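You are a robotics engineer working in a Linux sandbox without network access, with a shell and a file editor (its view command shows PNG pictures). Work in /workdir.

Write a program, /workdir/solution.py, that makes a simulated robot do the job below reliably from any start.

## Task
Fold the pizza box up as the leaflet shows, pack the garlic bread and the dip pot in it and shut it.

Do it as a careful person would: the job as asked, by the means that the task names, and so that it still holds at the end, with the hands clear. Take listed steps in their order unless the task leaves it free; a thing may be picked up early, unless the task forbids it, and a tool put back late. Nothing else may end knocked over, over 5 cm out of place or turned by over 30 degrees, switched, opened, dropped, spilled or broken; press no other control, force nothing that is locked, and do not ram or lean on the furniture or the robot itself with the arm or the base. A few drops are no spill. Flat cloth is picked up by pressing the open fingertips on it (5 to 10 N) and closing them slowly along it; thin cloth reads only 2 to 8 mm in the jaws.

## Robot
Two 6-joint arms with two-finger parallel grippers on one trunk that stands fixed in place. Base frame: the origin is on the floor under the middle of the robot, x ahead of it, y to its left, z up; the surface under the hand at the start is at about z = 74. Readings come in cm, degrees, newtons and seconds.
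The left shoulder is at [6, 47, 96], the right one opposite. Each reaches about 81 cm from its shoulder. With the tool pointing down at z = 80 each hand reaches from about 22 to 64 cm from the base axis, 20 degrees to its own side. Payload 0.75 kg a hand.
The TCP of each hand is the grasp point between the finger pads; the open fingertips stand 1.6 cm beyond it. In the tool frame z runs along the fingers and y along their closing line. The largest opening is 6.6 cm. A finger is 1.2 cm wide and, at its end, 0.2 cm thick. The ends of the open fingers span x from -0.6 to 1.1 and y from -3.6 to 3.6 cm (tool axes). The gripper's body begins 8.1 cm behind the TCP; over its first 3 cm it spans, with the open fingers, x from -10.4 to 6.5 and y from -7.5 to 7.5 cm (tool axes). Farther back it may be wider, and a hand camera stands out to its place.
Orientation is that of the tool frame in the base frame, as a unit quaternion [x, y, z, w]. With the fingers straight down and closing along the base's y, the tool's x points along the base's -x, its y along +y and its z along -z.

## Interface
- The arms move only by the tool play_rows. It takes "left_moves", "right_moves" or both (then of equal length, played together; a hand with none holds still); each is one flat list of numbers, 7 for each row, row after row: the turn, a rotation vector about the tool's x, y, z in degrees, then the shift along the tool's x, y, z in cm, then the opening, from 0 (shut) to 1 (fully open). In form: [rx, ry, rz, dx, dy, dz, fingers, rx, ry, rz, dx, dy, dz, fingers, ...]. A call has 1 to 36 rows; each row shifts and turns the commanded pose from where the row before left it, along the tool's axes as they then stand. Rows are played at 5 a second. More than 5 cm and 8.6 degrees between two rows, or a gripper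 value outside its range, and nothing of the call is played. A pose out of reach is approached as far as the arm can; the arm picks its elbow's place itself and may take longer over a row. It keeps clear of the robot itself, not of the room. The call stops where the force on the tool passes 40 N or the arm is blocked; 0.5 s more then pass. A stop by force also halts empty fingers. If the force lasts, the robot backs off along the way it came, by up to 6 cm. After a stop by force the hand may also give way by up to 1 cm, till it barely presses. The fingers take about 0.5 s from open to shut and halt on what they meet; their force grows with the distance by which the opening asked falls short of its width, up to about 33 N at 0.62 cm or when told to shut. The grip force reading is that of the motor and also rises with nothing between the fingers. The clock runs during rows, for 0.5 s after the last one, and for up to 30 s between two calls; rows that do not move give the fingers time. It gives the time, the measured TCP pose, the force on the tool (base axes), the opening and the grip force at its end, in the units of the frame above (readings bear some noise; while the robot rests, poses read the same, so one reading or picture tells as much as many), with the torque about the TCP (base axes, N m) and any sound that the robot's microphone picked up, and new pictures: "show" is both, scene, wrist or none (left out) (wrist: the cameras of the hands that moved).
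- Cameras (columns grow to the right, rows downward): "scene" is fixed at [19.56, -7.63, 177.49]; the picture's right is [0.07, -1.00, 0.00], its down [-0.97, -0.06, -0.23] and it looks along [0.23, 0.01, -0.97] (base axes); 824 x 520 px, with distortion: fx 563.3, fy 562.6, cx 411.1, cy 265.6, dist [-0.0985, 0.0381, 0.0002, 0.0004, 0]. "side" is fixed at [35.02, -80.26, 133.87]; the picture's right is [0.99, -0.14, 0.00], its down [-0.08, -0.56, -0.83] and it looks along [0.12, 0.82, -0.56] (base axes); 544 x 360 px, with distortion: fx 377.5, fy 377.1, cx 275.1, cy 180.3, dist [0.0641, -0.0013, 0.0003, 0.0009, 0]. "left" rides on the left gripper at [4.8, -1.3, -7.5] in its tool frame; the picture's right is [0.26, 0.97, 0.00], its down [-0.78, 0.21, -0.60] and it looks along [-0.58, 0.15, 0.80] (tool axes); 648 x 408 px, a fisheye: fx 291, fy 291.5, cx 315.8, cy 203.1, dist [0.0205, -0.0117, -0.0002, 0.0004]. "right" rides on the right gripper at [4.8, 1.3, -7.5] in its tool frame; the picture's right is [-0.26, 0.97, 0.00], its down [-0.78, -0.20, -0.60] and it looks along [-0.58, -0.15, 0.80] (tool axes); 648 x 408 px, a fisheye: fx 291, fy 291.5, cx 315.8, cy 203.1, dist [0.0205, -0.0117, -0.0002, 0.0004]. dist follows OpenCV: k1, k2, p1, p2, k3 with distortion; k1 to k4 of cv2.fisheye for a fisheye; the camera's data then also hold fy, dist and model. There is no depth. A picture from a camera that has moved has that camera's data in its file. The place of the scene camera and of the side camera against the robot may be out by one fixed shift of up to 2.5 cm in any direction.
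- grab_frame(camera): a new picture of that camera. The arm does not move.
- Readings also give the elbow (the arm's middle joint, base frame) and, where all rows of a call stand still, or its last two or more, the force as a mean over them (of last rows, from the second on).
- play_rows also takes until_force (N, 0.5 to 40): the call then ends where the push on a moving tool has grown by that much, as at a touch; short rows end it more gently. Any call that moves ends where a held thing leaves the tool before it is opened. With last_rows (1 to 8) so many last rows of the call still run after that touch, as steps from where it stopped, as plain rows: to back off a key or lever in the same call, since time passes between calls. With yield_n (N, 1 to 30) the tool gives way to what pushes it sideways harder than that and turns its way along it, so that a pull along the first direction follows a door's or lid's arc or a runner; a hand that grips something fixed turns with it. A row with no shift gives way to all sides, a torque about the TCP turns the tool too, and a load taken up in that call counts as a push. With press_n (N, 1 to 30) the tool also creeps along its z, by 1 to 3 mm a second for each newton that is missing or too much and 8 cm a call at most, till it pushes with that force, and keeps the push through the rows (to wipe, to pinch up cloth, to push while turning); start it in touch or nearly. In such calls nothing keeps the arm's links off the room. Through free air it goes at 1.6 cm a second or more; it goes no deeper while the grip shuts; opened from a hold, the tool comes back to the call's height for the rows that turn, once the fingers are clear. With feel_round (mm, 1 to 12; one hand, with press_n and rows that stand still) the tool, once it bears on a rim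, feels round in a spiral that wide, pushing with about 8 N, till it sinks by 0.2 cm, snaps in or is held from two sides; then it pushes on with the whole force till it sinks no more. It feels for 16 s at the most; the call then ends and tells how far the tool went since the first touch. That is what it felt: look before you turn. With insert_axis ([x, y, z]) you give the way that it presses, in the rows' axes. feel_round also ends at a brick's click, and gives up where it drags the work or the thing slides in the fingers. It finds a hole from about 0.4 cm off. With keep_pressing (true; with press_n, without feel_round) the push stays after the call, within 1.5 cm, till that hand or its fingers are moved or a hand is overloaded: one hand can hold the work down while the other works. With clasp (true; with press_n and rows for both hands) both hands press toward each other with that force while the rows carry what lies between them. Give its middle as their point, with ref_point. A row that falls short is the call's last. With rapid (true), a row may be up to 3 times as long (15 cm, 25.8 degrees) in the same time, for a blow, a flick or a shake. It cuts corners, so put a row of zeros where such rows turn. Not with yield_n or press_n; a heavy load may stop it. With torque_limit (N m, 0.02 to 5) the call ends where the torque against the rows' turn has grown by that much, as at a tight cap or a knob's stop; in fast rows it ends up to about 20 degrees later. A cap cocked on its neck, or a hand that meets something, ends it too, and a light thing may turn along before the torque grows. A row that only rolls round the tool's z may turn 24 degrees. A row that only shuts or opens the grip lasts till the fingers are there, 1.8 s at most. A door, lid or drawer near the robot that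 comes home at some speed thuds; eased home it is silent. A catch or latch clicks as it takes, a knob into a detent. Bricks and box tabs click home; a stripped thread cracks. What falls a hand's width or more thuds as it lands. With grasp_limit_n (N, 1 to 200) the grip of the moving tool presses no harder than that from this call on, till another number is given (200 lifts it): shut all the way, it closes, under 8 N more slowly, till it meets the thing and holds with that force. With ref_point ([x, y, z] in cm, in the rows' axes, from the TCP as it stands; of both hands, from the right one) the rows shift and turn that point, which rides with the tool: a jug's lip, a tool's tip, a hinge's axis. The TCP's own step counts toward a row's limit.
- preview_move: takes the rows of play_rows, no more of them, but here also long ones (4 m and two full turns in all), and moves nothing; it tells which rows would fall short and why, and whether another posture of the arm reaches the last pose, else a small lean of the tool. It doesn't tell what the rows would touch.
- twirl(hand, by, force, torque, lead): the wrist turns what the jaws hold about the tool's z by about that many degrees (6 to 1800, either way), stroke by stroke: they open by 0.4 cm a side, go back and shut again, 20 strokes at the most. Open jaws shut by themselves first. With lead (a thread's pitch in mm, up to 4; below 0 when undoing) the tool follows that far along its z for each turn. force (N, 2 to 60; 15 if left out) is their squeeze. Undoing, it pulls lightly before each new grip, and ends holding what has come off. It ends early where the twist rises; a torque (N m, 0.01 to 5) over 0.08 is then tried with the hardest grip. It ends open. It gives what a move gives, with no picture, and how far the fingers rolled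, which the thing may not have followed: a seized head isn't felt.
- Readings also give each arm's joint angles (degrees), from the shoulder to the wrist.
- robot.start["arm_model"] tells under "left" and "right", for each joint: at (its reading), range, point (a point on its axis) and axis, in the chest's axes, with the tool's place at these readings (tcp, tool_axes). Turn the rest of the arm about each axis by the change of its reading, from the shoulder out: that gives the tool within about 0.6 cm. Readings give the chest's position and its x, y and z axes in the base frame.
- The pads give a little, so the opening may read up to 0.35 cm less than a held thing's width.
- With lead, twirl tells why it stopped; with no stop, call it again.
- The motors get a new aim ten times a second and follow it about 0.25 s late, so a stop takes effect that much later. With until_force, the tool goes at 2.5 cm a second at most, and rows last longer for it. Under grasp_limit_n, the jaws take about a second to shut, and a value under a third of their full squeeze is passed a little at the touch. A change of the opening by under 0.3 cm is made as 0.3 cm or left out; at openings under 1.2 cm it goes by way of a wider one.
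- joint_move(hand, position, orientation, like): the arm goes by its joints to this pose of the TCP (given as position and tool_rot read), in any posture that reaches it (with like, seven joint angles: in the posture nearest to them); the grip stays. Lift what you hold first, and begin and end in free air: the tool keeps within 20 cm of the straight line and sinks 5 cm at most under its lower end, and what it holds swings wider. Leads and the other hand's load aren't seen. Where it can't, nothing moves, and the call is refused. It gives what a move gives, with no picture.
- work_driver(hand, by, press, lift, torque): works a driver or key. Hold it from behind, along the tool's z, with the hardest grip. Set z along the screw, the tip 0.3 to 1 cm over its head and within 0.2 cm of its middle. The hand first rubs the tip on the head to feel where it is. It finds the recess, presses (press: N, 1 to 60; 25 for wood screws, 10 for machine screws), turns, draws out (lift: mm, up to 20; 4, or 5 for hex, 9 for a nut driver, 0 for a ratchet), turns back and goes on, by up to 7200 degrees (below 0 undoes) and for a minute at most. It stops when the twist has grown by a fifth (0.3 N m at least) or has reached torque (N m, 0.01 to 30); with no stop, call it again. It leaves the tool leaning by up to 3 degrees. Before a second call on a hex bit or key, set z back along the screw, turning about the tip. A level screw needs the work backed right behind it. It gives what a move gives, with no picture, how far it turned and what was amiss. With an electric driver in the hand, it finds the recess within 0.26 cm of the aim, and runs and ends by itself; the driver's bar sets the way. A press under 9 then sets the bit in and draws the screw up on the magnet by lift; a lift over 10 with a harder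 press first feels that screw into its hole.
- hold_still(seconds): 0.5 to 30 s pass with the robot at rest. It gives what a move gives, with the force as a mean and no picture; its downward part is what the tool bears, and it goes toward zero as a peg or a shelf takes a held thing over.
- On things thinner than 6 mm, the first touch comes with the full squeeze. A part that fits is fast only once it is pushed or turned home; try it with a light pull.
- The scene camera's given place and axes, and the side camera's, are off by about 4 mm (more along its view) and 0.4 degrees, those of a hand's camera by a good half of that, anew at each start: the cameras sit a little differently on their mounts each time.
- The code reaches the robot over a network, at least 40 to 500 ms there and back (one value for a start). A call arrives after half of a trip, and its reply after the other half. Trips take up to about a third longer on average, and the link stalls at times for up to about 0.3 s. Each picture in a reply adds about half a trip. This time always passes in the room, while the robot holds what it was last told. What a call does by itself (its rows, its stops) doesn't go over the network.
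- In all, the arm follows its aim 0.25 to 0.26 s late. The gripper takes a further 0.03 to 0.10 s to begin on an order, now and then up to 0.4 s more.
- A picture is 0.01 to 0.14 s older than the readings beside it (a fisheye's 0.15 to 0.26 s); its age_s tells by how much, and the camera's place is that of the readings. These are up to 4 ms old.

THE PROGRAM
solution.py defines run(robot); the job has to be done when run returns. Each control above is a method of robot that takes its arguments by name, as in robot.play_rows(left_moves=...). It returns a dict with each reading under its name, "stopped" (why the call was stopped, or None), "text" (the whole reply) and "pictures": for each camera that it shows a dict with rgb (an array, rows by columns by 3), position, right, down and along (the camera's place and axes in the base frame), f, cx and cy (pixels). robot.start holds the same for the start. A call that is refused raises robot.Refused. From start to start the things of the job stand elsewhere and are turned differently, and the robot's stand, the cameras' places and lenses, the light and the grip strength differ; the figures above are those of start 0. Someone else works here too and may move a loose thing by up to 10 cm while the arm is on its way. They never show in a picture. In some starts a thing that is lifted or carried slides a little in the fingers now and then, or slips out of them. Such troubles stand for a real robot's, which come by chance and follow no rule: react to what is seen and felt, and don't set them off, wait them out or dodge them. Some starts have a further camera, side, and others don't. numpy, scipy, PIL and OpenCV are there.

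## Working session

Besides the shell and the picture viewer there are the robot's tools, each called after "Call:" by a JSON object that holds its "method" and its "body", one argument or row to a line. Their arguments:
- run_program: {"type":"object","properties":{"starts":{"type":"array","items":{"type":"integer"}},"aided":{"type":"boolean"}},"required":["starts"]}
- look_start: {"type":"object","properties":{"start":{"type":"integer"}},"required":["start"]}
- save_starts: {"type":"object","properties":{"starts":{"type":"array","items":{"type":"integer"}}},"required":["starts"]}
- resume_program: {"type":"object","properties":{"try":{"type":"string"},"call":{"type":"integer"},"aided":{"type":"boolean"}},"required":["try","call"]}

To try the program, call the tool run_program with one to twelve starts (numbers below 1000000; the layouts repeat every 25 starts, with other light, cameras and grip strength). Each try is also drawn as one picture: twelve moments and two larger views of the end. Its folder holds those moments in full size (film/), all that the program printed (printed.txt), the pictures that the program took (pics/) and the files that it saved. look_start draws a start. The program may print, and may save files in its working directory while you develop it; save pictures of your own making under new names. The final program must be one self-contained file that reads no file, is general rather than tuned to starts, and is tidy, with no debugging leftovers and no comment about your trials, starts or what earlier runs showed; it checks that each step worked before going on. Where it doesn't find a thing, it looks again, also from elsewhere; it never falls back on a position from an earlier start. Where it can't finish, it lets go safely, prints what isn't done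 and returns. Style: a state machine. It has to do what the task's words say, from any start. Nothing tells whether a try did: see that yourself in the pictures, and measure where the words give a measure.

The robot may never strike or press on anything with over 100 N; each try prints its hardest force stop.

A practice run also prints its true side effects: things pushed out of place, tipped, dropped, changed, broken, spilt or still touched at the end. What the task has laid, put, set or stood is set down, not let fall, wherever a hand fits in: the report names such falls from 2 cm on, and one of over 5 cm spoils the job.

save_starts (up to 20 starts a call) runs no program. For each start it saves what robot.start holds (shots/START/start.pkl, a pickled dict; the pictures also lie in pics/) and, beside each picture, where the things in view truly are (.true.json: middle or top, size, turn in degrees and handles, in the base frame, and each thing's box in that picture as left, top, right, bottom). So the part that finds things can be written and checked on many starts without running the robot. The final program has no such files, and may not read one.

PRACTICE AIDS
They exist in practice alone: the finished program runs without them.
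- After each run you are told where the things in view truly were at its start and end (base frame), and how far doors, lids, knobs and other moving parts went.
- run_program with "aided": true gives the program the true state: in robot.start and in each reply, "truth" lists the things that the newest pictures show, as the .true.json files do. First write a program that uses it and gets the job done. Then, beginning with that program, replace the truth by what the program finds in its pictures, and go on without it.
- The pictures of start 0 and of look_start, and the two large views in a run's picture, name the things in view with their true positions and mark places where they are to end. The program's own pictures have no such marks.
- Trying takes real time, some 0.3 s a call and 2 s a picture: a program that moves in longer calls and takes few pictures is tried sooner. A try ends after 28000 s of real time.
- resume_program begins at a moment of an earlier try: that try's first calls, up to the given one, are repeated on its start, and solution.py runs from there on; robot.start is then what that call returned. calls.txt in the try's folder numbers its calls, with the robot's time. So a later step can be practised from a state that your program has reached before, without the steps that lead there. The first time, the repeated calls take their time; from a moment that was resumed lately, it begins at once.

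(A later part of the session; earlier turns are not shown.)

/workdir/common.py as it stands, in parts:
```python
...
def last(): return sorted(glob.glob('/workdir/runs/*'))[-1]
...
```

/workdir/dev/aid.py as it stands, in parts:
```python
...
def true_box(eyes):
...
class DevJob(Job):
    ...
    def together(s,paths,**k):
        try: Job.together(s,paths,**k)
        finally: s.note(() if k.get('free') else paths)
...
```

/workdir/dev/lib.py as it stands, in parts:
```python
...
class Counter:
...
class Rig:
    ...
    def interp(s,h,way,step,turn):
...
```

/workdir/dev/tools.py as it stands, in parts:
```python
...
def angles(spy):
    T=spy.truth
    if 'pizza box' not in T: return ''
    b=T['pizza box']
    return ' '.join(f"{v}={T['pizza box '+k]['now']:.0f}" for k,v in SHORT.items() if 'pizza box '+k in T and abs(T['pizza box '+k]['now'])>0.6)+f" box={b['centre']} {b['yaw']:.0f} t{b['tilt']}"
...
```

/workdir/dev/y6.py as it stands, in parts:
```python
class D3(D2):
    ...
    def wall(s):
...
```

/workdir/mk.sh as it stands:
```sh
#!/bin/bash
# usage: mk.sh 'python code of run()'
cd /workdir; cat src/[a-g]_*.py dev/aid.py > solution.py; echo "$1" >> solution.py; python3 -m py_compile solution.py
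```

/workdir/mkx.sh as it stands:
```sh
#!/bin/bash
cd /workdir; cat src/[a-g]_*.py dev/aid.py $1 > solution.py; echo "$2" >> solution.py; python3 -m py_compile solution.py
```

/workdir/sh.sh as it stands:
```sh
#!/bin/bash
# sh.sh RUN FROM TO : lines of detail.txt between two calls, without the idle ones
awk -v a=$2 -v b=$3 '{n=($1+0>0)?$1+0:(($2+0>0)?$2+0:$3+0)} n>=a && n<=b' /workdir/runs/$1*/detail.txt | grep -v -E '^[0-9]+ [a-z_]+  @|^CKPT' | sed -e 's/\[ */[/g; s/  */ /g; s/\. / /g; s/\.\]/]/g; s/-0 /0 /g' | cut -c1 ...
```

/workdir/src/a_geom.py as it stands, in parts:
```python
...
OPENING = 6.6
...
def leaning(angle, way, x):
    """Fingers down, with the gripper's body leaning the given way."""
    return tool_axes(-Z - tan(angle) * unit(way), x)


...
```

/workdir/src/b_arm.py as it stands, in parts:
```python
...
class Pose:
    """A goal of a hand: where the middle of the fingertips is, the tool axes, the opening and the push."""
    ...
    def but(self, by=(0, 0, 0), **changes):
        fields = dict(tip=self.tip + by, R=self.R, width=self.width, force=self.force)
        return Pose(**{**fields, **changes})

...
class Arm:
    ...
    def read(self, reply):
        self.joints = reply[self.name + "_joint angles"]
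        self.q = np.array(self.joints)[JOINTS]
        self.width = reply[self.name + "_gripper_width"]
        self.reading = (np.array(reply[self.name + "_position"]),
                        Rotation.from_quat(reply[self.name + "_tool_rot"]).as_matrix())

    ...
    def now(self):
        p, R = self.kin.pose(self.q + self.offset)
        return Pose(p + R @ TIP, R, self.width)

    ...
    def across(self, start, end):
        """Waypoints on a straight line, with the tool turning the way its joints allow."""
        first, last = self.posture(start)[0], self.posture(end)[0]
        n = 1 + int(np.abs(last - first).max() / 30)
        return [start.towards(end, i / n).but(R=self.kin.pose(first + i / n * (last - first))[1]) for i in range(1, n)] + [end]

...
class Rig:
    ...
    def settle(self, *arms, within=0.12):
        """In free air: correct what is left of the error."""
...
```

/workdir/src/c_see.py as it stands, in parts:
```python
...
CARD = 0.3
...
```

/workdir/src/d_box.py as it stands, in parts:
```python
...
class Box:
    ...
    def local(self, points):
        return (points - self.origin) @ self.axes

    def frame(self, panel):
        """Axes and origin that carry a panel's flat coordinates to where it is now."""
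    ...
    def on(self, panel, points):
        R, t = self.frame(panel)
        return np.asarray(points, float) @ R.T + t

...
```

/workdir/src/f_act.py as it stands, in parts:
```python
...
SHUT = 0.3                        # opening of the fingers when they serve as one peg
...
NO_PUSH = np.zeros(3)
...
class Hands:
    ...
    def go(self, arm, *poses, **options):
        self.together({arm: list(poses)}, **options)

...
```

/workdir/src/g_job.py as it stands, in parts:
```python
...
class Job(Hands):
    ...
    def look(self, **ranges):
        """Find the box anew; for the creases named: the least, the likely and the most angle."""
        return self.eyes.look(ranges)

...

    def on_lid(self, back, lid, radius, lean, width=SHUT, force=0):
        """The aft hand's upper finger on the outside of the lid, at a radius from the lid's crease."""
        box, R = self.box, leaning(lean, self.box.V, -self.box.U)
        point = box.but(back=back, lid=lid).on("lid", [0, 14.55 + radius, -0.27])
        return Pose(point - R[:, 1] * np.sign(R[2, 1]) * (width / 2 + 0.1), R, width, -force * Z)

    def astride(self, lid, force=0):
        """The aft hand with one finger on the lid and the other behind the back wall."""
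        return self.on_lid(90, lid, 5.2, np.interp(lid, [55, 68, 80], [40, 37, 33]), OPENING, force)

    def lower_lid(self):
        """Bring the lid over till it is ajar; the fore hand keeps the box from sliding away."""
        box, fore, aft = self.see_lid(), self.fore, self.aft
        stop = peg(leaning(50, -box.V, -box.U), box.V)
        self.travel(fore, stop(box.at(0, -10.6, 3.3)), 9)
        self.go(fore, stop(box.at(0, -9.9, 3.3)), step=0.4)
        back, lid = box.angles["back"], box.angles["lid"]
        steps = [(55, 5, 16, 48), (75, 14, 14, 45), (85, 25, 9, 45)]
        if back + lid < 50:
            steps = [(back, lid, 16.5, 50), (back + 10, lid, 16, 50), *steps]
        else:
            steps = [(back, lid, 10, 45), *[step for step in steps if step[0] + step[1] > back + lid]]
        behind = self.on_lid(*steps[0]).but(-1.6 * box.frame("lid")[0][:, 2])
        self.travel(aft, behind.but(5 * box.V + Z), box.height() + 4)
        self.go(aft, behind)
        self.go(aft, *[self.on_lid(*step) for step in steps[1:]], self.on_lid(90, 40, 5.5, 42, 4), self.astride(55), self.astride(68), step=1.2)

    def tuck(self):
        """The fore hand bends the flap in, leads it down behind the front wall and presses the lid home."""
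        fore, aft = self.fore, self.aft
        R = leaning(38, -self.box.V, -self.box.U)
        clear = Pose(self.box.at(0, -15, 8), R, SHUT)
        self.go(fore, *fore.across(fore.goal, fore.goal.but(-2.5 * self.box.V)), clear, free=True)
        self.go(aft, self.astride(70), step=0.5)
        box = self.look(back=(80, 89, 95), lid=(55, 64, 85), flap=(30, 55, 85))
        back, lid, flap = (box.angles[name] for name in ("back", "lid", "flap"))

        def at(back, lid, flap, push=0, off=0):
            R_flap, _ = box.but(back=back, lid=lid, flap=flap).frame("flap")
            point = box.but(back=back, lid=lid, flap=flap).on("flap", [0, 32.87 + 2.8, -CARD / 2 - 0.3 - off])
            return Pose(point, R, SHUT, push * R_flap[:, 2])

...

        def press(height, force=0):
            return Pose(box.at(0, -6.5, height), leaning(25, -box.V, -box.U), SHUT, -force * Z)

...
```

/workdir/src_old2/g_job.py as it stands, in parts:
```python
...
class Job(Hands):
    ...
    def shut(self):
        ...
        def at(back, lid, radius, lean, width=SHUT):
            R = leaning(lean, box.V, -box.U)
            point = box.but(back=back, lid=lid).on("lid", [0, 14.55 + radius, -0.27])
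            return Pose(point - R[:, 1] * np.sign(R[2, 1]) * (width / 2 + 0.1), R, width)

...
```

```bash
cd /workdir && cat > dev/exp_tuck.py <<'EOF'
def exp_tuck(j,r0=2.8,sink=0,first=70,fine=False,ff=8,upto=107):
    s=j; s.tries=[]; s.lower_lid()
    fore, aft = s.fore, s.aft
    R = leaning(38, -s.box.V, -s.box.U)
    clear = Pose(s.box.at(0, -15, 8), R, SHUT)
    s.go(fore, *fore.across(fore.goal, fore.goal.but(-2.5 * s.box.V)), clear, free=True)
    s.go(aft, s.astride(first), step=0.5)
    box = s.look(back=(80, 89, 95), lid=(55, first-6, 85), flap=(30, 55, 85))
    back, lid, flap = (box.angles[name] for name in ("back", "lid", "flap"))
    def at(back, lid, flap, push=0, off=0):
        R_flap, _ = box.but(back=back, lid=lid, flap=flap).frame("flap")
        point = box.but(back=back, lid=lid, flap=flap).on("flap", [0, 32.87 + r0, -CARD / 2 - 0.3 - off])
        return Pose(point, R, SHUT, push * R_flap[:, 2])
    def tell(tag):
        b=true_box(s.eyes); Rf,_=b.frame('flap'); d=(fore.now().tip-b.on('flap',[0,32.87,0]))@Rf
        print(tag,'b%.0f l%.0f f%.0f'%tuple(b.angles[k] for k in('back','lid','flap')),'v%.1f'%box.local(b.origin)[1],'r%.1f n%.1f'%(d[1],d[2]),'F%.0f'%np.linalg.norm(s.rig.robot.last[fore.name+'_contact_force']))
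    s.go(fore, at(back, lid, flap, 0, 1.2), free=True); s.rig.settle(fore); tell('seen %.0f %.0f %.0f'%(back,lid,flap))
    rows=[at(back, lid+sink*min(1,2*t), flap+t*(upto-flap), ff*t) for t in np.linspace(0,1,8)]
    for chunk in ([[r] for r in rows] if fine else [rows]): s.go(fore,*chunk,step=.5); tell('bend')
    lids = np.linspace(lid+sink, 170 - back, 6)[1:]
    s.together({fore: [at(back, a, 102, 8) for a in lids], aft: [s.astride(a, 5) for a in lids]}, step=5); tell('down')
    s.go(aft, s.astride(82, 9)); tell('pressed')
EOF
./mkx.sh dev/exp_tuck.py 'def run(robot):
    exp_tuck(load(robot,"129_start10","shut"),fine=True)'
```

```text
(no output)
```

Call:
{"method": "resume_program", "body": {
  "try": "runs/129_start10",
  "call": 567,
  "aided": true
}}

```text
start 10: the program ran to its end; ended at 1070 s after 27 calls; force stops 1, the hardest at 40 N; side effects: pizza box lid is still touched; pizza box flap is still touched; picture: runs/130_start10/film.png
truly, at the start (base frame, cm): pizza box middle [45.2, -4.9, 74.1], turned 16.0 degrees; garlic bread middle [56.1, 48.4, 75.2], turned -78.0 degrees; pizza box inside top [45.2, -4.8, 74.3], turned 16.0 degrees; dip pot middle [67.2, -26.5, 75.1], turned -53.0 degrees; pizza box left lid wing middle [28.4, 15.3, 74.1], turned to 0.0 degrees (shut 90.0, open 0.0); pizza box lid middle [38.7, 17.9, 74.1], turned to 0.0 degrees (shut 90.0, open 0.0); pizza box left back ear middle [30.8, 3.5, 74.1], turned to 0.0 degrees (shut 90.0, open 0.0); pizza box back wall middle [41.9, 6.7, 74.1], turned to -0.0 degrees (shut 90.0, open 0.0); pizza box lid flap middle [35.7, 28.6, 74.1], turned to 0.0 degrees (shut 90.0, open 0.0); pizza box right lid wing middle [48.9, 21.1, 74.1], turned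 to 0.0 degrees (shut 90.0, open 0.0); pizza box right back ear middle [53.1, 9.8, 74.1], turned to 0.0 degrees (shut 90.0, open 0.0); pizza box left side middle [34.0, -8.1, 74.1], turned to 0.0 degrees (shut 90.0, open 0.0); pizza box right side middle [56.4, -1.8, 74.1], turned to 0.0 degrees (shut 90.0, open 0.0)
truly, at the end (base frame, cm): pizza box middle [37.7, -1.0, 74.1], turned 2.0 degrees; pizza box wall top middle [38.1, -10.4, 79.0], turned to 91.4 degrees (shut 90.0, open 0.0); pizza box lid flap middle [38.1, -11.3, 79.1], turned to 21.0 degrees (shut 90.0, open 0.0); pizza box back wall middle [37.4, 8.7, 76.6], turned to 87.7 degrees (shut 90.0, open 0.0); pizza box front wall middle [38.1, -10.7, 76.6], turned to 89.4 degrees (shut 90.0, open 0.0); pizza box inner wall middle [38.0, -10.0, 76.6], turned to 87.7 degrees (shut 90.0, open 0.0); pizza box left back ear middle [31.0, 8.1, 76.6], turned to 89.4 degrees (shut 90.0, open 0.0); pizza box lid middle [37.7, -0.3, 79.4], turned to 90.2 degrees (shut 90.0, open 0.0); pizza box left front ear middle [31.8, -10.6, 76.6], turned to 89.6 degrees (shut 90.0, open 0.0); pizza box left lid wing middle [29.4, -1.0, 77.5], turned to 101.5 degrees (shut 90.0, open 0.0); pizza box right side middle [46.9, -0.7, 76.6], turned to 90.3 degrees (shut 90.0, open 0.0); pizza box left side middle [28.6, -1.3, 76.6], turned to 89.3 degrees (shut 90.0, open 0.0)
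truly, parts that move: pizza box left lid wing turns from 90 (shut) to 0 (open) degrees: 0 at the start, 0 to 172 on the way, 101.5 at the end; pizza box lid turns from 90 (shut) to 0 (open) degrees: 0 at the start, -0.2 to 90.2 on the way, 90.2 at the end; pizza box left back ear turns from 90 (shut) to 0 (open) degrees: 0 at the start, -23.2 to 149.8 on the way, 89.4 at the end; pizza box back wall turns from 90 (shut) to 0 (open) degrees: -0 at the start, -0.6 to 90.5 on the way, 87.7 at the end; pizza box lid flap turns from 90 (shut) to 0 (open) degrees: 0 at the start, 0 to 104.6 on the way, 21 at the end; pizza box right lid wing turns from 90 (shut) to 0 (open) degrees: 0 at the start, 0 to 172 on the way, 102 at the end; pizza box right back ear turns from 90 (shut) to 0 (open) degrees: 0 at the start, -68.2 to 149.1 on the way, 90 at the end; pizza box left side turns from 90 (shut) to 0 (open) degrees: 0 at the start, 0 to 145.3 on the way, 89.3 at the end
seen 90 65 57 b90 l65 f58 v0.0 r2.6 n-1.8 F9
bend b90 l65 f58 v0.0 r2.5 n-0.7 F12
bend b90 l66 f58 v0.0 r2.5 n-0.3 F9
bend b90 l66 f62 v0.0 r2.5 n-0.1 F10
bend b90 l67 f72 v0.0 r2.5 n-0.1 F14
bend b90 l67 f78 v0.0 r2.5 n-0.2 F14
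bend b90 l67 f90 v0.0 r2.5 n-0.2 F16
bend b85 l73 f87 v0.1 r1.7 n-0.3 F16
bend b85 l75 f86 v0.5 r1.3 n-0.3 F18
down b88 l90 f28 v0.8 r0.1 n-0.2 F11
pressed b88 l90 f22 v0.8 r0.2 n-0.2 F10
```

```bash
cd /workdir && python3 - <<'EOF'
s=open('dev/exp_tuck.py').read()
s=s.replace("upto=107):","upto=107,brace=0):")
a=s.index("    rows=[at(back, lid+sink")
s=s[:a]+'''    def held(a,force,b): p=s.astride(a,force); return p.but(force=p.force-b*box.V)
    ts=np.linspace(0,1,8)
    rows=[at(back, lid+sink*min(1,2*t), flap+t*(upto-flap), ff*t) for t in ts]; holds=[held(first,0,brace*t) for t in ts]
    for i in (range(8) if fine else [None]):
        k=slice(i,i+1) if fine else slice(None)
        s.together({fore:rows[k],aft:holds[k]},step=5); tell('bend')
    lids = np.linspace(lid+sink, 170 - back, 6)[1:]
    s.together({fore: [at(back, a, 102, 8) for a in lids], aft: [held(a, 5, brace) for a in lids]}, step=5); tell('down')
    s.go(aft, held(82, 9, brace)); tell('pressed')
    clear = fore.goal.but(-2.5 * box.V + Z, force=NO_PUSH)
    s.together({fore:[fore.goal.but(force=NO_PUSH),clear],aft:[s.astride(82,9)]},step=.6); tell('clear')
'''
open('dev/exp_tuck.py','w').write(s)
EOF
./mkx.sh dev/exp_tuck.py 'def run(robot):
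    exp_tuck(load(robot,"129_start10","shut"),r0=3.1,brace=5)'
```

```text
(no output)
```

Call:
{"method": "resume_program", "body": {
  "try": "runs/129_start10",
  "call": 567,
  "aided": true
}}

```text
start 10: the program ran to its end; ended at 1070 s after 24 calls; force stops 0; side effects: pizza box lid is still touched; picture: runs/131_start10/film.png
truly, at the start (base frame, cm): pizza box middle [45.2, -4.9, 74.1], turned 16.0 degrees; garlic bread middle [56.1, 48.4, 75.2], turned -78.0 degrees; pizza box inside top [45.2, -4.8, 74.3], turned 16.0 degrees; dip pot middle [67.2, -26.5, 75.1], turned -53.0 degrees; pizza box left lid wing middle [28.4, 15.3, 74.1], turned to 0.0 degrees (shut 90.0, open 0.0); pizza box lid middle [38.7, 17.9, 74.1], turned to 0.0 degrees (shut 90.0, open 0.0); pizza box left back ear middle [30.8, 3.5, 74.1], turned to 0.0 degrees (shut 90.0, open 0.0); pizza box back wall middle [41.9, 6.7, 74.1], turned to -0.0 degrees (shut 90.0, open 0.0); pizza box lid flap middle [35.7, 28.6, 74.1], turned to 0.0 degrees (shut 90.0, open 0.0); pizza box right lid wing middle [48.9, 21.1, 74.1], turned to 0.0 degrees (shut 90.0, open 0.0); pizza box right back ear middle [53.1, 9.8, 74.1], turned to 0.0 degrees (shut 90.0, open 0.0); pizza box left side middle [34.0, -8.1, 74.1], turned to 0.0 degrees (shut 90.0, open 0.0); pizza box right side middle [56.4, -1.8, 74.1], turned to 0.0 degrees (shut 90.0, open 0.0)
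truly, at the end (base frame, cm): pizza box middle [37.9, -1.3, 74.1], turned 3.0 degrees; pizza box inside top [37.9, -1.1, 74.3], turned 3.0 degrees; pizza box back wall middle [37.5, 8.5, 76.6], turned to 88.0 degrees (shut 90.0, open 0.0); pizza box wall top middle [38.3, -10.6, 79.0], turned to 91.6 degrees (shut 90.0, open 0.0); pizza box front wall middle [38.3, -10.9, 76.6], turned to 89.4 degrees (shut 90.0, open 0.0); pizza box inner wall middle [38.3, -10.2, 76.6], turned to 87.6 degrees (shut 90.0, open 0.0); pizza box lid flap middle [38.3, -9.8, 76.4], turned to 85.8 degrees (shut 90.0, open 0.0); pizza box left back ear middle [31.1, 7.8, 76.6], turned to 89.4 degrees (shut 90.0, open 0.0); pizza box lid middle [37.9, -0.6, 78.7], turned to 94.0 degrees (shut 90.0, open 0.0); pizza box left lid wing middle [29.6, -1.2, 76.8], turned to 101.4 degrees (shut 90.0, open 0.0); pizza box right side middle [47.0, -0.8, 76.6], turned to 90.3 degrees (shut 90.0, open 0.0); pizza box left side middle [28.7, -1.7, 76.6], turned to 89.5 degrees (shut 90.0, open 0.0)
truly, parts that move: pizza box left lid wing turns from 90 (shut) to 0 (open) degrees: 0 at the start, 0 to 101.7 on the way, 101.4 at the end; pizza box lid turns from 90 (shut) to 0 (open) degrees: 0 at the start, 0 to 94 on the way, 94 at the end; pizza box left back ear turns from 90 (shut) to 0 (open) degrees: 0 at the start, 0 to 90 on the way, 89.4 at the end; pizza box back wall turns from 90 (shut) to 0 (open) degrees: -0 at the start, -0 to 90.5 on the way, 88 at the end; pizza box lid flap turns from 90 (shut) to 0 (open) degrees: 0 at the start, 0 to 97.2 on the way, 85.8 at the end; pizza box right lid wing turns from 90 (shut) to 0 (open) degrees: 0 at the start, 0 to 102 on the way, 102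 at the end; pizza box right back ear turns from 90 (shut) to 0 (open) degrees: 0 at the start, 0 to 90 on the way, 90 at the end; pizza box left side turns from 90 (shut) to 0 (open) degrees: 0 at the start, 0 to 89.5 on the way, 89.5 at the end
seen 90 66 57 b90 l66 f58 v0.0 r2.7 n-2.0 F8
bend b85 l74 f97 v0.2 r1.6 n-0.3 F18
down b90 l80 f95 v0.5 r2.8 n-0.2 F7
pressed b89 l90 f89 v0.5 r0.1 n-0.3 F8
clear b88 l94 f86 v0.5 r-1.4 n-3.3 F16
```

```bash
cd /workdir && ./mkx.sh dev/exp_tuck.py 'def run(robot):
    exp_tuck(load(robot,"129_start10","shut"),r0=3.3,brace=5,sink=3,first=74,fine=True)'
```

```text
(no output)
```

Call:
{"method": "resume_program", "body": {
  "try": "runs/129_start10",
  "call": 567,
  "aided": true
}}

```text
start 10: the program ran to its end; ended at 1073 s after 29 calls; force stops 0; side effects: pizza box lid is still touched; picture: runs/132_start10/film.png
truly, at the start (base frame, cm): pizza box middle [45.2, -4.9, 74.1], turned 16.0 degrees; garlic bread middle [56.1, 48.4, 75.2], turned -78.0 degrees; pizza box inside top [45.2, -4.8, 74.3], turned 16.0 degrees; dip pot middle [67.2, -26.5, 75.1], turned -53.0 degrees; pizza box left lid wing middle [28.4, 15.3, 74.1], turned to 0.0 degrees (shut 90.0, open 0.0); pizza box lid middle [38.7, 17.9, 74.1], turned to 0.0 degrees (shut 90.0, open 0.0); pizza box left back ear middle [30.8, 3.5, 74.1], turned to 0.0 degrees (shut 90.0, open 0.0); pizza box back wall middle [41.9, 6.7, 74.1], turned to -0.0 degrees (shut 90.0, open 0.0); pizza box lid flap middle [35.7, 28.6, 74.1], turned to 0.0 degrees (shut 90.0, open 0.0); pizza box right lid wing middle [48.9, 21.1, 74.1], turned to 0.0 degrees (shut 90.0, open 0.0); pizza box right back ear middle [53.1, 9.8, 74.1],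 turned to 0.0 degrees (shut 90.0, open 0.0); pizza box left side middle [34.0, -8.1, 74.1], turned to 0.0 degrees (shut 90.0, open 0.0); pizza box right side middle [56.4, -1.8, 74.1], turned to 0.0 degrees (shut 90.0, open 0.0)
truly, at the end (base frame, cm): pizza box middle [37.7, -1.8, 74.1], turned 2.0 degrees; pizza box inside top [37.7, -1.6, 74.3], turned 2.0 degrees; pizza box back wall middle [37.3, 8.0, 76.6], turned to 87.6 degrees (shut 90.0, open 0.0); pizza box wall top middle [38.1, -11.1, 79.0], turned to 91.5 degrees (shut 90.0, open 0.0); pizza box front wall middle [38.1, -11.4, 76.6], turned to 89.4 degrees (shut 90.0, open 0.0); pizza box inner wall middle [38.1, -10.7, 76.6], turned to 87.8 degrees (shut 90.0, open 0.0); pizza box lid flap middle [38.1, -10.3, 76.4], turned to 85.1 degrees (shut 90.0, open 0.0); pizza box left back ear middle [30.9, 7.3, 76.6], turned to 89.4 degrees (shut 90.0, open 0.0); pizza box lid middle [37.7, -1.1, 78.7], turned to 94.5 degrees (shut 90.0, open 0.0); pizza box left lid wing middle [29.4, -1.7, 76.8], turned to 100.8 degrees (shut 90.0, open 0.0); pizza box right side middle [46.8, -1.4, 76.6], turned to 90.3 degrees (shut 90.0, open 0.0); pizza box left side middle [28.5, -2.1, 76.6], turned to 89.6 degrees (shut 90.0, open 0.0)
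truly, parts that move: pizza box left lid wing turns from 90 (shut) to 0 (open) degrees: 0 at the start, 0 to 101.7 on the way, 100.8 at the end; pizza box lid turns from 90 (shut) to 0 (open) degrees: 0 at the start, 0 to 94.5 on the way, 94.5 at the end; pizza box left back ear turns from 90 (shut) to 0 (open) degrees: 0 at the start, 0 to 90 on the way, 89.4 at the end; pizza box back wall turns from 90 (shut) to 0 (open) degrees: -0 at the start, -0 to 90.5 on the way, 87.6 at the end; pizza box lid flap turns from 90 (shut) to 0 (open) degrees: 0 at the start, 0 to 100.7 on the way, 85.1 at the end; pizza box right lid wing turns from 90 (shut) to 0 (open) degrees: 0 at the start, 0 to 102 on the way, 102 at the end; pizza box right back ear turns from 90 (shut) to 0 (open) degrees: 0 at the start, 0 to 90 on the way, 90 at the end; pizza box left side turns from 90 (shut) to 0 (open) degrees: 0 at the start, 0 to 89.6 on the way, 89.6 at the end
seen 90 71 56 b90 l70 f58 v-0.0 r2.9 n-1.9 F13
bend b90 l71 f58 v-0.0 r3.0 n-0.8 F12
bend b90 l72 f58 v-0.0 r3.0 n-0.2 F9
bend b90 l73 f63 v-0.0 r3.0 n-0.1 F9
bend b89 l76 f64 v0.2 r3.0 n-0.2 F10
bend b88 l77 f70 v0.4 r3.0 n-0.2 F13
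bend b88 l76 f81 v0.4 r3.0 n-0.3 F13
bend b87 l78 f91 v0.4 r2.6 n-0.3 F15
bend b87 l78 f101 v0.4 r2.5 n-0.3 F16
down b87 l85 f94 v0.4 r2.3 n-0.2 F8
pressed b87 l89 f94 v0.4 r1.2 n-0.2 F9
clear b88 l94 f85 v0.1 r-1.3 n-3.0 F16
```

```bash
cd /workdir && python3 - <<'EOF'
s=open('src/g_job.py').read()
old=s[s.index("    def astride(self, lid, force=0):"):s.index("    def lower_lid(self):")]
new='''    def astride(self, lid, force=0, brace=0):
        """The aft hand with one finger on the lid and the other behind the back wall."""
        pose = self.on_lid(90, lid, 5.2, np.interp(lid, [55, 68, 80], [40, 37, 33]), OPENING)
        return pose.but(force=-force * Z - brace * self.box.V)

'''
s=s.replace(old,new)
s=s.replace("def on_lid(self, back, lid, radius, lean, width=SHUT, force=0):","def on_lid(self, back, lid, radius, lean, width=SHUT):").replace("(width / 2 + 0.1), R, width, -force * Z)","(width / 2 + 0.1), R, width)")
old=s[s.index("        self.go(aft, self.astride(70), step=0.5)"):s.index("        def press(height, force=0):")]
new='''        self.go(aft, self.astride(73), step=0.5)
        box = self.look(back=(80, 89, 95), lid=(55, 69, 85), flap=(30, 55, 85))
        back, lid, flap = (box.angles[name] for name in ("back", "lid", "flap"))

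        def at(lid, flap, push=0, off=0):
            lowered = box.but(lid=lid, flap=flap)
            return Pose(lowered.on("flap", [0, 36.15, -CARD / 2 - 0.3 - off]), R, SHUT, push * lowered.frame("flap")[0][:, 2])

        self.go(fore, at(lid, flap, 0, 1.2), free=True)
        self.rig.settle(fore)
        sunk, shares = max(lid, min(lid + 3, 165 - back)), np.linspace(0, 1, 11)
        self.together({fore: [at(np.interp(t, [0, 0.5], [lid, sunk]), flap + t * (107 - flap), 8 * t) for t in shares],
                       aft: [self.astride(73, 0, 5 * t) for t in shares]}, step=5)
        lids = np.linspace(sunk, 170 - back, 6)[1:]
        self.together({fore: [at(a, 102, 8) for a in lids], aft: [self.astride(a, 5, 5) for a in lids]}, step=5)
        self.go(aft, self.astride(82, 9, 5))
        clear = fore.goal.but(-2.5 * box.V + Z, force=NO_PUSH)
        self.together({fore: [fore.goal.but(force=NO_PUSH), clear], aft: [self.astride(82, 9)]}, step=0.6)
        angles = self.look(back=(78, 88, 95), lid=(70, 88, 97), flap=(20, 85, 105)).angles
        if angles["flap"] < 55 or angles["back"] + angles["lid"] < 169.5:
            return False

'''
s=s.replace(old,new)
open('src/g_job.py','w').write(s)
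EOF
./mk.sh 'def run(robot):
    j=load(robot,"129_start8","pack"); F=j.eyes.find
    def find(s,name,arm=None):
        if name=="dip pot" and not arm: return None
        return s.told(name,Eyes.find(s,name,arm),arm and arm.name)
    RealEyes.find=find
    j.run("pack")'
```

```text
(no output)
```

Call:
{"method": "resume_program", "body": {
  "try": "runs/129_start8",
  "call": 518,
  "aided": true
}}

```text
start 8: the program ran to its end; ended at 1054 s after 87 calls; force stops 0; side effects: none; picture: runs/133_start8/film.png
truly, at the start (base frame, cm): pizza box middle [43.6, 6.7, 74.1], turned 178.0 degrees; garlic bread middle [45.6, 40.9, 75.2], turned -121.0 degrees; pizza box inside top [43.6, 6.5, 74.3], turned 178.0 degrees; dip pot middle [56.0, -35.7, 75.1], turned 123.0 degrees; pizza box right front ear middle [32.4, 19.3, 74.1], turned to -0.0 degrees (shut 90.0, open 0.0); pizza box front wall middle [44.0, 18.8, 74.1], turned to -0.0 degrees (shut 90.0, open 0.0); pizza box wall top middle [44.1, 21.6, 74.1], turned to -0.0 degrees (shut 90.0, open 0.0); pizza box inner wall middle [44.2, 24.3, 74.1], turned to 0.0 degrees (shut 90.0, open 0.0); pizza box right side middle [32.0, 7.1, 74.1], turned to 0.0 degrees (shut 90.0, open 0.0); pizza box right back ear middle [31.6, -5.0, 74.1], turned to 0.0 degrees (shut 90.0, open 0.0); pizza box left front ear middle [55.6, 18.5, 74.1], turned to -0.0 degrees (shut 90.0, open 0.0); pizza box right lid wing middle [32.2, -17.0, 74.1], turned to 0.0 degrees (shut 90.0, open 0.0); pizza box back wall middle [43.2, -5.4, 74.1], turned to -0.0 degrees (shut 90.0, open 0.0); pizza box lid middle [42.8, -17.0, 74.1], turned to 0.0 degrees (shut 90.0, open 0.0); pizza box left side middle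 [55.2, 6.3, 74.1], turned to 0.0 degrees (shut 90.0, open 0.0); pizza box left back ear middle [54.8, -5.8, 74.1], turned to 0.0 degrees (shut 90.0, open 0.0)
truly, at the end (base frame, cm): pizza box middle [37.8, 1.9, 74.1], turned 177.0 degrees; pizza box inside top [37.8, 1.7, 74.3], turned 177.0 degrees; pizza box wall top middle [38.3, 11.2, 79.0], turned to 91.2 degrees (shut 90.0, open 0.0); pizza box front wall middle [38.3, 11.5, 76.6], turned to 89.4 degrees (shut 90.0, open 0.0); pizza box inner wall middle [38.3, 10.8, 76.6], turned to 88.0 degrees (shut 90.0, open 0.0); pizza box right side middle [28.7, 2.3, 76.6], turned to 89.6 degrees (shut 90.0, open 0.0); pizza box right lid wing middle [29.5, 1.8, 76.8], turned to 100.8 degrees (shut 90.0, open 0.0); pizza box back wall middle [37.4, -7.9, 76.6], turned to 87.6 degrees (shut 90.0, open 0.0); pizza box lid middle [37.8, 1.2, 78.7], turned to 94.4 degrees (shut 90.0, open 0.0); pizza box left side middle [47.0, 1.4, 76.6], turned to 89.6 degrees (shut 90.0, open 0.0)
truly, parts that move: pizza box right front ear turns from 90 (shut) to 0 (open) degrees: -0 at the start, -23.4 to 147.7 on the way, 89.6 at the end; pizza box front wall turns from 90 (shut) to 0 (open) degrees: -0 at the start, -0 to 91.4 on the way, 89.4 at the end; pizza box wall top turns from 90 (shut) to 0 (open) degrees: -0 at the start, -0.2 to 121 on the way, 91.2 at the end; pizza box inner wall turns from 90 (shut) to 0 (open) degrees: 0 at the start, -1 to 108.3 on the way, 88 at the end; pizza box right side turns from 90 (shut) to 0 (open) degrees: 0 at the start, -0.1 to 144.6 on the way, 89.6 at the end; pizza box right back ear turns from 90 (shut) to 0 (open) degrees: 0 at the start, -19.9 to 149.1 on the way, 89.5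 at the end; pizza box left front ear turns from 90 (shut) to 0 (open) degrees: -0 at the start, -35.3 to 140.3 on the way, 89.6 at the end; pizza box right lid wing turns from 90 (shut) to 0 (open) degrees: 0 at the start, 0 to 172 on the way, 100.8 at the end
pack 518  | 
shut 568  | back=88 lid=94 flap=85 fbe=90
The box is folded, packed and shut.
```

```bash
cd /workdir; d=$(basename $(ls -d runs/*_start8 | sort -V | tail -1)); ./sh.sh $d 518 999 | grep -E "FIND|tuck|STOP" | sed -e 's/ d[0-9]*p[0-9]*//g'
```

```text
526 FIND dip pot right [0.1 0.4 56 ]
530 FIND dip pot right [0.1 0.4 56 ]
535 FIND dip pot right [0.1 0.6 56 ]
547 FIND dip pot right [-0.2 -0.1 -60 ]
552 FIND garlic bread None [-0.1 -0.4 0.2]
553 FIND garlic bread None [-0.1 -0.4 0.1]
558 FIND garlic bread left [0.1 -0.1 0.1]
568 FIND garlic bread None [-0.1 0.3 -2 ]
580 tuck r[0.1 -0.2 0.6] F14 lid=66 @38.3,2.0,177
584 LOOK tuck [-0.11 0.02 -0.1] 
585 tuck lid=67 @38.3,2.0,177
586 tuck l[-0.2 0.5 0.3] F18 r[-0.1 -0.3 0.3] F18 back=89 lid=71 flap=113 @38.2,1.9,177
587 tuck l[-0.4 0.7 0.4] F7 r[-0.3 -0.2 0.1] F18 back=87 lid=83 flap=111 @38.1,1.9,178
588 tuck r[-0.2 -0.2 0.1] F21 @38.1,1.9,178
589 tuck l[-0.3 0.1 -0.3] F18 r[-0.3 0.1 -0.8] F7 lid=93 flap=87 @38.0,1.9,177
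593 LOOK tuck [-0.01 0.04 0.3] flap=86-19
594 tuck l[-0.2 -0.2 -0.2] F18 @38.0,1.9,177
595 tuck l[-0.4 -0.2 -0.5] F10 r[-0.2 0.1 -0.3] F16 back=89 @38.0,1.8,177
596 tuck l[-0.3 -0.1 -0.4] F16 lid=94 flap=85 @38.0,1.8,177
598 tuck r[0.2 -0.1 0.4] F18 @38.0,1.8,177
599 tuck l[-0.1 0 -0.3] F9 @38.0,1.8,177
```

```bash
cd /workdir && cat > build.sh <<'EOF'
#!/bin/bash
cd /workdir; python3 - <<'PY'
import glob
open('solution.py','w').write('\n\n\n'.join(open(f).read().strip('\n') for f in sorted(glob.glob('src/[a-h]_*.py')))+'\n')
PY
python3 -m py_compile solution.py; wc -l solution.py
EOF
chmod +x build.sh; ./build.sh; python3 - <<'EOF'
import ast,re,collections
src=open('/workdir/solution.py').read(); t=ast.parse(src)
words=collections.Counter(re.findall(r'[A-Za-z_]\w*',src))
names=[n.name for n in ast.walk(t) if isinstance(n,(ast.FunctionDef,ast.ClassDef))]
names+=[x.id for n in t.body if isinstance(n,ast.Assign) for tg in n.targets for x in ast.walk(tg) if isinstance(x,ast.Name)]
names+=[(a.asname or a.name) for n in t.body if isinstance(n,(ast.Import,ast.ImportFrom)) for a in n.names]
print('unused:',[n for n in names if words[n]<2])
for f in ast.walk(t):
    if isinstance(f,ast.FunctionDef):
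        used=collections.Counter(x.id for x in ast.walk(f) if isinstance(x,ast.Name) and isinstance(x.ctx,ast.Load))
        st={x.id for x in ast.walk(f) if isinstance(x,ast.Name) and isinstance(x.ctx,ast.Store)}|{a.arg for a in f.args.args}
        u=[n for n in st if not used[n] and n not in('_','self')]
        if u: print(f.name,u)
attrs=collections.Counter(x.attr for x in ast.walk(t) if isinstance(x,ast.Attribute) and isinstance(x.ctx,ast.Load))
print('attrs',{x.attr for x in ast.walk(t) if isinstance(x,ast.Attribute) and isinstance(x.ctx,ast.Store) and not attrs[x.attr]})
print('long',sum(len(l)>140 for l in src.split('\n')),max(map(len,src.split('\n'))))
EOF
cat src/a_geom.py src/d_box.py
```

```text
1999 solution.py
unused: []
shut ['attempt']
attrs set()
long 11 176
"""Folds the pizza box, packs the garlic bread and the dip pot in it and shuts it.

Lengths are in cm, angles in degrees, forces in N.
"""
import collections
import contextlib
import itertools
import re

import cv2
import numpy as np
from scipy.ndimage import map_coordinates
from scipy.optimize import least_squares
from scipy.spatial.transform import Rotation

X, Y, Z = np.eye(3)
HANDS = ("left", "right")
TABLE = 74.0
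OPENING = 6.6
TIP = np.array([0.36, 0.0, 1.69])    # middle of the fingers' ends, in tool axes


class Failed(Exception):
    """A step could not be done."""


# ---------------------------------------------------------------- geometry

def unit(v):
    v = np.asarray(v, float)
    return v / np.linalg.norm(v)


def cross(a, b):
    return np.array([a[1] * b[2] - a[2] * b[1], a[2] * b[0] - a[0] * b[2], a[0] * b[1] - a[1] * b[0]])


def turn(vector):
    """Rotation matrix of a rotation vector."""
    return cv2.Rodrigues(np.radians(np.asarray(vector, float)))[0]


def turn_vector(matrix):
    return np.degrees(Rotation.from_matrix(matrix).as_rotvec())


def sin(angle):
    return np.sin(np.radians(angle))


def cos(angle):
    return np.cos(np.radians(angle))


def tan(angle):
    return np.tan(np.radians(angle))


def tool_axes(z, x):
    """Tool orientation with the fingers along z and the hand camera towards x."""
    z = unit(z)
    x = unit(x - np.dot(x, z) * z)
    return np.stack([x, cross(z, x), z], 1)


def leaning(angle, way, x):
    """Fingers down, with the gripper's body leaning the given way."""
    return tool_axes(-Z - tan(angle) * unit(way), x)


DOWN = tool_axes(-Z, -X)


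# ---------------------------------------------------------------- the box

def both(half):
    return half + [(-u, v) for u, v in half[::-1]]


# Panel: its parent, a point of its crease, the way from the crease to its free edge, and its outline.
# All lie in the flat blank: u runs across it, away from the robot, and v from the base towards the lid.
PANELS = {
    "base": (None, None, None, both([(9.17, -9.65), (9.17, 9.65)])),
    "front": ("base", (0, -9.65), (0, -1), both([(9.17, -14.55), (9.17, -9.65)])),
    "top": ("front", (0, -14.55), (0, -1), both([(8.8, -15.24), (8.8, -14.55)])),
    "inner": ("top", (0, -15.24), (0, -1), both([(8.65, -19.97), (8.8, -15.24)])),
    "back": ("base", (0, 9.65), (0, 1), both([(9.17, 9.65), (9.17, 14.55)])),
    "lid": ("back", (0, 14.55), (0, 1), both([(8.75, 14.55), (8.75, 32.87)])),
    "flap": ("lid", (0, 32.87), (0, 1), both([(8.14, 32.87), (7.24, 37.02)])),
}
SIDES = {"near": -1, "far": 1}
for _name, _s in SIDES.items():
    for _part, _parent, _crease, _way, _outline in (
            ("side", "base", (9.17, 0), (1, 0), [(9.17, -9.32), (14.04, -9.32), (14.04, 9.32), (9.17, 9.32)]),
            ("front ear", _name + " side", (11.7, -9.32), (0, -1),
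             [(9.4, -15.35), (13.0, -15.35), (13.85, -13.5), (14.04, -9.32), (9.4, -9.32)]),
            ("back ear", _name + " side", (11.7, 9.32), (0, 1),
             [(9.4, 9.32), (14.04, 9.32), (13.85, 13.1), (13.0, 14.95), (9.4, 14.95)]),
            ("wing", "lid", (8.7, 24), (1, 0), [(8.7, 15.1), (10.9, 16.3), (12.84, 19.7), (12.84, 30.65), (8.7, 32.25)])):
        PANELS[f"{_name} {_part}"] = (_parent, (_s * _crease[0], _crease[1]), (_s * _way[0], _way[1]),
                                      [(_s * u, v) for u, v in _outline[::_s]])
CREASES = [name for name in PANELS if name != "base"]


class Box:
    """Where the box lies and how far each crease is folded."""

    def __init__(self, place, angles=None):
        self.place = np.array(place, float)
        self.angles = {name: 0.0 for name in CREASES} | (angles or {})
        self.origin = np.array([place[0], place[1], TABLE])
        self.V = turn(Z * place[2]) @ Y
        self.U = cross(self.V, Z) * np.sign(self.V[1])
        self.axes = np.stack([self.U, self.V, Z], 1)
        self.frames = {"base": (self.axes, self.origin + CARD / 2 * Z)}

    def but(self, **angles):
        return Box(self.place, self.angles | {name.replace("_", " "): a for name, a in angles.items()})

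    def at(self, u, v, height=0.0):
        return self.origin + self.axes @ [u, v, height]

    def local(self, points):
        return (points - self.origin) @ self.axes

    def frame(self, panel):
        """Axes and origin that carry a panel's flat coordinates to where it is now."""
        if panel not in self.frames:
            parent, crease, way, _ = PANELS[panel]
            R, t = self.frame(parent)
            S, p = turn(cross([*way, 0], Z) * self.angles[panel]), np.array([*crease, 0])
            self.frames[panel] = (R @ S, t + R @ (p - S @ p))
        return self.frames[panel]

    def on(self, panel, points):
        R, t = self.frame(panel)
        return np.asarray(points, float) @ R.T + t

    def corners(self, panel):
        return self.on(panel, [(u, v, 0) for u, v in PANELS[panel][3]])

    def height(self):
        return max(self.corners(panel)[:, 2].max() for panel in PANELS) - TABLE
```

Call:
{"method": "run_program", "body": {
  "starts": [118,119,120]
}}

```text
start 118: the program ran to its end; ended at 1149 s after 656 calls; force stops 1, the hardest at 40 N; side effects: none; picture: runs/134_start118/film.png
truly, at the start (base frame, cm): pizza box middle [44.8, -5.3, 74.1], turned 0.0 degrees; garlic bread middle [38.6, 42.3, 75.2], turned -16.0 degrees; pizza box inside top [44.8, -5.1, 74.3], turned 0.0 degrees; dip pot middle [28.2, -35.3, 75.1], turned -116.0 degrees; pizza box left back ear middle [33.2, 6.7, 74.1], turned to 0.0 degrees (shut 90.0, open 0.0); pizza box left lid wing middle [34.1, 18.7, 74.1], turned to 0.0 degrees (shut 90.0, open 0.0); pizza box back wall middle [44.8, 6.9, 74.1], turned to -0.0 degrees (shut 90.0, open 0.0); pizza box lid middle [44.7, 18.5, 74.1], turned to 0.0 degrees (shut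 90.0, open 0.0); pizza box left side middle [33.2, -5.3, 74.1], turned to 0.0 degrees (shut 90.0, open 0.0); pizza box left front ear middle [33.3, -17.6, 74.1], turned to -0.0 degrees (shut 90.0, open 0.0); pizza box wall top middle [44.9, -20.2, 74.1], turned to -0.0 degrees (shut 90.0, open 0.0); pizza box inner wall middle [45.0, -22.9, 74.1], turned to 0.0 degrees (shut 90.0, open 0.0); pizza box front wall middle [44.9, -17.4, 74.1], turned to -0.0 degrees (shut 90.0, open 0.0); pizza box lid flap middle [44.6, 29.6, 74.1], turned to 0.0 degrees (shut 90.0, open 0.0); pizza box right lid wing middle [55.3, 18.9, 74.1], turned to 0.0 degrees (shut 90.0, open 0.0); pizza box right back ear middle [56.4, 6.9, 74.1], turned to 0.0 degrees (shut 90.0, open 0.0)
truly, at the end (base frame, cm): pizza box middle [37.5, -2.0, 74.1], turned 3.0 degrees; pizza box inside top [37.5, -1.8, 74.3], turned 3.0 degrees; pizza box wall top middle [38.0, -11.3, 79.0], turned to 93.1 degrees (shut 90.0, open 0.0); pizza box front wall middle [38.0, -11.7, 76.6], turned to 89.5 degrees (shut 90.0, open 0.0); pizza box inner wall middle [38.0, -11.0, 76.6], turned to 87.4 degrees (shut 90.0, open 0.0); pizza box lid flap middle [37.9, -10.6, 76.4], turned to 84.1 degrees (shut 90.0, open 0.0); pizza box left side middle [28.3, -2.5, 76.6], turned to 89.6 degrees (shut 90.0, open 0.0); pizza box left lid wing middle [29.2, -2.0, 76.8], turned to 101.4 degrees (shut 90.0, open 0.0); pizza box back wall middle [37.0, 7.8, 76.6], turned to 87.9 degrees (shut 90.0, open 0.0); pizza box lid middle [37.4, -1.3, 78.7], turned to 94.1 degrees (shut 90.0, open 0.0); pizza box right side middle [46.6, -1.5, 76.6], turned to 89.6 degrees (shut 90.0, open 0.0)
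truly, parts that move: pizza box left back ear turns from 90 (shut) to 0 (open) degrees: 0 at the start, -19.6 to 149.5 on the way, 89.4 at the end; pizza box left lid wing turns from 90 (shut) to 0 (open) degrees: 0 at the start, 0 to 172 on the way, 101.4 at the end; pizza box back wall turns from 90 (shut) to 0 (open) degrees: -0 at the start, -0.4 to 90.5 on the way, 87.9 at the end; pizza box lid turns from 90 (shut) to 0 (open) degrees: 0 at the start, 0 to 94.4 on the way, 94.1 at the end; pizza box left side turns from 90 (shut) to 0 (open) degrees: 0 at the start, 0 to 144.2 on the way, 89.6 at the end; pizza box left front ear turns from 90 (shut) to 0 (open) degrees: -0 at the start, -22.3 to 146.6 on the way, 89.6 at the end; pizza box wall top turns from 90 (shut) to 0 (open) degrees: -0 at the start, -0 to 120.1 on the way, 93.1 at the end; pizza box inner wall turns from 90 (shut) to 0 (open) degrees: 0 at the start, -1.6 to 106.7 on the way, 87.4 at the end
The box is folded, packed and shut.

start 119: the program ran to its end; ended at 1100 s after 622 calls; force stops 0; side effects: none; picture: runs/134_start119/film.png
truly, at the start (base frame, cm): pizza box middle [38.3, -2.2, 74.1], turned -26.0 degrees; garlic bread middle [34.9, 45.0, 75.2], turned -87.0 degrees; pizza box inside top [38.4, -2.1, 74.3], turned -26.0 degrees; dip pot middle [27.3, -33.4, 75.1], turned 96.0 degrees; pizza box left lid wing middle [39.5, 24.0, 74.1], turned to 0.0 degrees (shut 90.0, open 0.0); pizza box left back ear middle [33.3, 13.7, 74.1], turned to 0.0 degrees (shut 90.0, open 0.0); pizza box lid middle [48.9, 19.0, 74.1], turned to 0.0 degrees (shut 90.0, open 0.0); pizza box back wall middle [43.7, 8.6, 74.1], turned to -0.0 degrees (shut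 90.0, open 0.0); pizza box front wall middle [32.9, -13.1, 74.1], turned to -0.0 degrees (shut 90.0, open 0.0); pizza box wall top middle [31.7, -15.6, 74.1], turned to -0.0 degrees (shut 90.0, open 0.0); pizza box inner wall middle [30.4, -18.1, 74.1], turned to 0.0 degrees (shut 90.0, open 0.0); pizza box left side middle [27.9, 2.9, 74.1], turned to 0.0 degrees (shut 90.0, open 0.0); pizza box left front ear middle [22.5, -8.0, 74.1], turned to -0.0 degrees (shut 90.0, open 0.0); pizza box lid flap middle [53.8, 29.0, 74.1], turned to 0.0 degrees (shut 90.0, open 0.0); pizza box right front ear middle [43.2, -18.4, 74.1], turned to -0.0 degrees (shut 90.0, open 0.0); pizza box right lid wing middle [58.5, 14.6, 74.1], turned to 0.0 degrees (shut 90.0, open 0.0)
truly, at the end (base frame, cm): pizza box middle [38.0, -2.1, 74.1], turned 3.0 degrees; pizza box inside top [38.0, -1.9, 74.3], turned 3.0 degrees; pizza box wall top middle [38.5, -11.4, 79.0], turned to 94.0 degrees (shut 90.0, open 0.0); pizza box front wall middle [38.5, -11.8, 76.6], turned to 89.5 degrees (shut 90.0, open 0.0); pizza box inner wall middle [38.5, -11.1, 76.6], turned to 86.5 degrees (shut 90.0, open 0.0); pizza box left side middle [28.9, -2.6, 76.6], turned to 90.2 degrees (shut 90.0, open 0.0); pizza box left lid wing middle [29.7, -2.1, 76.8], turned to 101.4 degrees (shut 90.0, open 0.0); pizza box back wall middle [37.5, 7.6, 76.6], turned to 87.6 degrees (shut 90.0, open 0.0); pizza box lid middle [38.0, -1.4, 78.7], turned to 94.5 degrees (shut 90.0, open 0.0); pizza box right side middle [47.2, -1.6, 76.6], turned to 90.2 degrees (shut 90.0, open 0.0)
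truly, parts that move: pizza box left lid wing turns from 90 (shut) to 0 (open) degrees: 0 at the start, 0 to 172 on the way, 101.4 at the end; pizza box left back ear turns from 90 (shut) to 0 (open) degrees: 0 at the start, -28.9 to 153 on the way, 89.4 at the end; pizza box lid turns from 90 (shut) to 0 (open) degrees: 0 at the start, -0.2 to 94.5 on the way, 94.5 at the end; pizza box back wall turns from 90 (shut) to 0 (open) degrees: -0 at the start, -1 to 90.5 on the way, 87.6 at the end; pizza box front wall turns from 90 (shut) to 0 (open) degrees: -0 at the start, -0.2 to 90.7 on the way, 89.5 at the end; pizza box wall top turns from 90 (shut) to 0 (open) degrees: -0 at the start, -0.1 to 121 on the way, 94 at the end; pizza box inner wall turns from 90 (shut) to 0 (open) degrees: 0 at the start, -0.1 to 107.4 on the way, 86.5 at the end; pizza box left side turns from 90 (shut) to 0 (open) degrees: 0 at the start, 0 to 147.3 on the way, 90.2 at the end
The box is folded, packed and shut.

start 120: the program ran to its end; ended at 975 s after 608 calls; force stops 0; side effects: none; picture: runs/134_start120/film.png
truly, at the start (base frame, cm): pizza box middle [40.2, 0.4, 74.1], turned 14.0 degrees; garlic bread middle [48.4, 42.1, 75.2], turned 58.0 degrees; pizza box inside top [40.1, 0.6, 74.3], turned 14.0 degrees; dip pot middle [44.5, -29.4, 75.1], turned -17.0 degrees; pizza box back wall middle [37.3, 12.2, 74.1], turned to -0.0 degrees (shut 90.0, open 0.0); pizza box left back ear middle [26.1, 9.4, 74.1], turned to 0.0 degrees (shut 90.0, open 0.0); pizza box lid middle [34.6, 23.5, 74.1], turned to 0.0 degrees (shut 90.0, open 0.0); pizza box left front ear middle [31.8, -14.2, 74.1], turned to -0.0 degrees (shut 90.0, open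 0.0); pizza box left lid wing middle [24.2, 21.3, 74.1], turned to 0.0 degrees (shut 90.0, open 0.0); pizza box left side middle [28.9, -2.3, 74.1], turned to 0.0 degrees (shut 90.0, open 0.0); pizza box right back ear middle [48.6, 14.9, 74.1], turned to 0.0 degrees (shut 90.0, open 0.0); pizza box front wall middle [43.0, -11.3, 74.1], turned to -0.0 degrees (shut 90.0, open 0.0); pizza box right lid wing middle [44.8, 26.3, 74.1], turned to 0.0 degrees (shut 90.0, open 0.0); pizza box wall top middle [43.7, -14.0, 74.1], turned to -0.0 degrees (shut 90.0, open 0.0); pizza box inner wall middle [44.4, -16.7, 74.1], turned to 0.0 degrees (shut 90.0, open 0.0); pizza box right side middle [51.5, 3.2, 74.1], turned to 0.0 degrees (shut 90.0, open 0.0)
truly, at the end (base frame, cm): pizza box middle [38.1, -1.2, 74.1], turned 4.0 degrees; pizza box inside top [38.1, -1.1, 74.3], turned 4.0 degrees; pizza box wall top middle [38.7, -10.6, 79.1], turned to 90.5 degrees (shut 90.0, open 0.0); pizza box front wall middle [38.8, -10.9, 76.6], turned to 89.4 degrees (shut 90.0, open 0.0); pizza box inner wall middle [38.7, -10.2, 76.6], turned to 88.7 degrees (shut 90.0, open 0.0); pizza box left side middle [29.0, -1.8, 76.6], turned to 89.6 degrees (shut 90.0, open 0.0); pizza box left lid wing middle [29.8, -1.3, 76.8], turned to 101.2 degrees (shut 90.0, open 0.0); pizza box back wall middle [37.5, 8.5, 76.6], turned to 87.6 degrees (shut 90.0, open 0.0); pizza box lid middle [38.1, -0.5, 78.7], turned to 94.4 degrees (shut 90.0, open 0.0); pizza box right lid wing middle [46.4, -0.3, 76.8], turned to 101.3 degrees (shut 90.0, open 0.0); pizza box right side middle [47.2, -0.6, 76.6], turned to 90.7 degrees (shut 90.0, open 0.0)
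truly, parts that move: pizza box back wall turns from 90 (shut) to 0 (open) degrees: -0 at the start, -1.9 to 90.5 on the way, 87.6 at the end; pizza box left back ear turns from 90 (shut) to 0 (open) degrees: 0 at the start, -33.8 to 153 on the way, 89.5 at the end; pizza box lid turns from 90 (shut) to 0 (open) degrees: 0 at the start, -0.9 to 94.5 on the way, 94.4 at the end; pizza box left front ear turns from 90 (shut) to 0 (open) degrees: -0 at the start, -34.8 to 145.2 on the way, 89.6 at the end; pizza box left lid wing turns from 90 (shut) to 0 (open) degrees: 0 at the start, 0 to 172 on the way, 101.2 at the end; pizza box left side turns from 90 (shut) to 0 (open) degrees: 0 at the start, 0 to 148.3 on the way, 89.6 at the end; pizza box right back ear turns from 90 (shut) to 0 (open) degrees: 0 at the start, -58.2 to 151 on the way, 90 at the end; pizza box front wall turns from 90 (shut) to 0 (open) degrees: -0 at the start, -0.1 to 90.8 on the way, 89.4 at the end
The box is folded, packed and shut.
```

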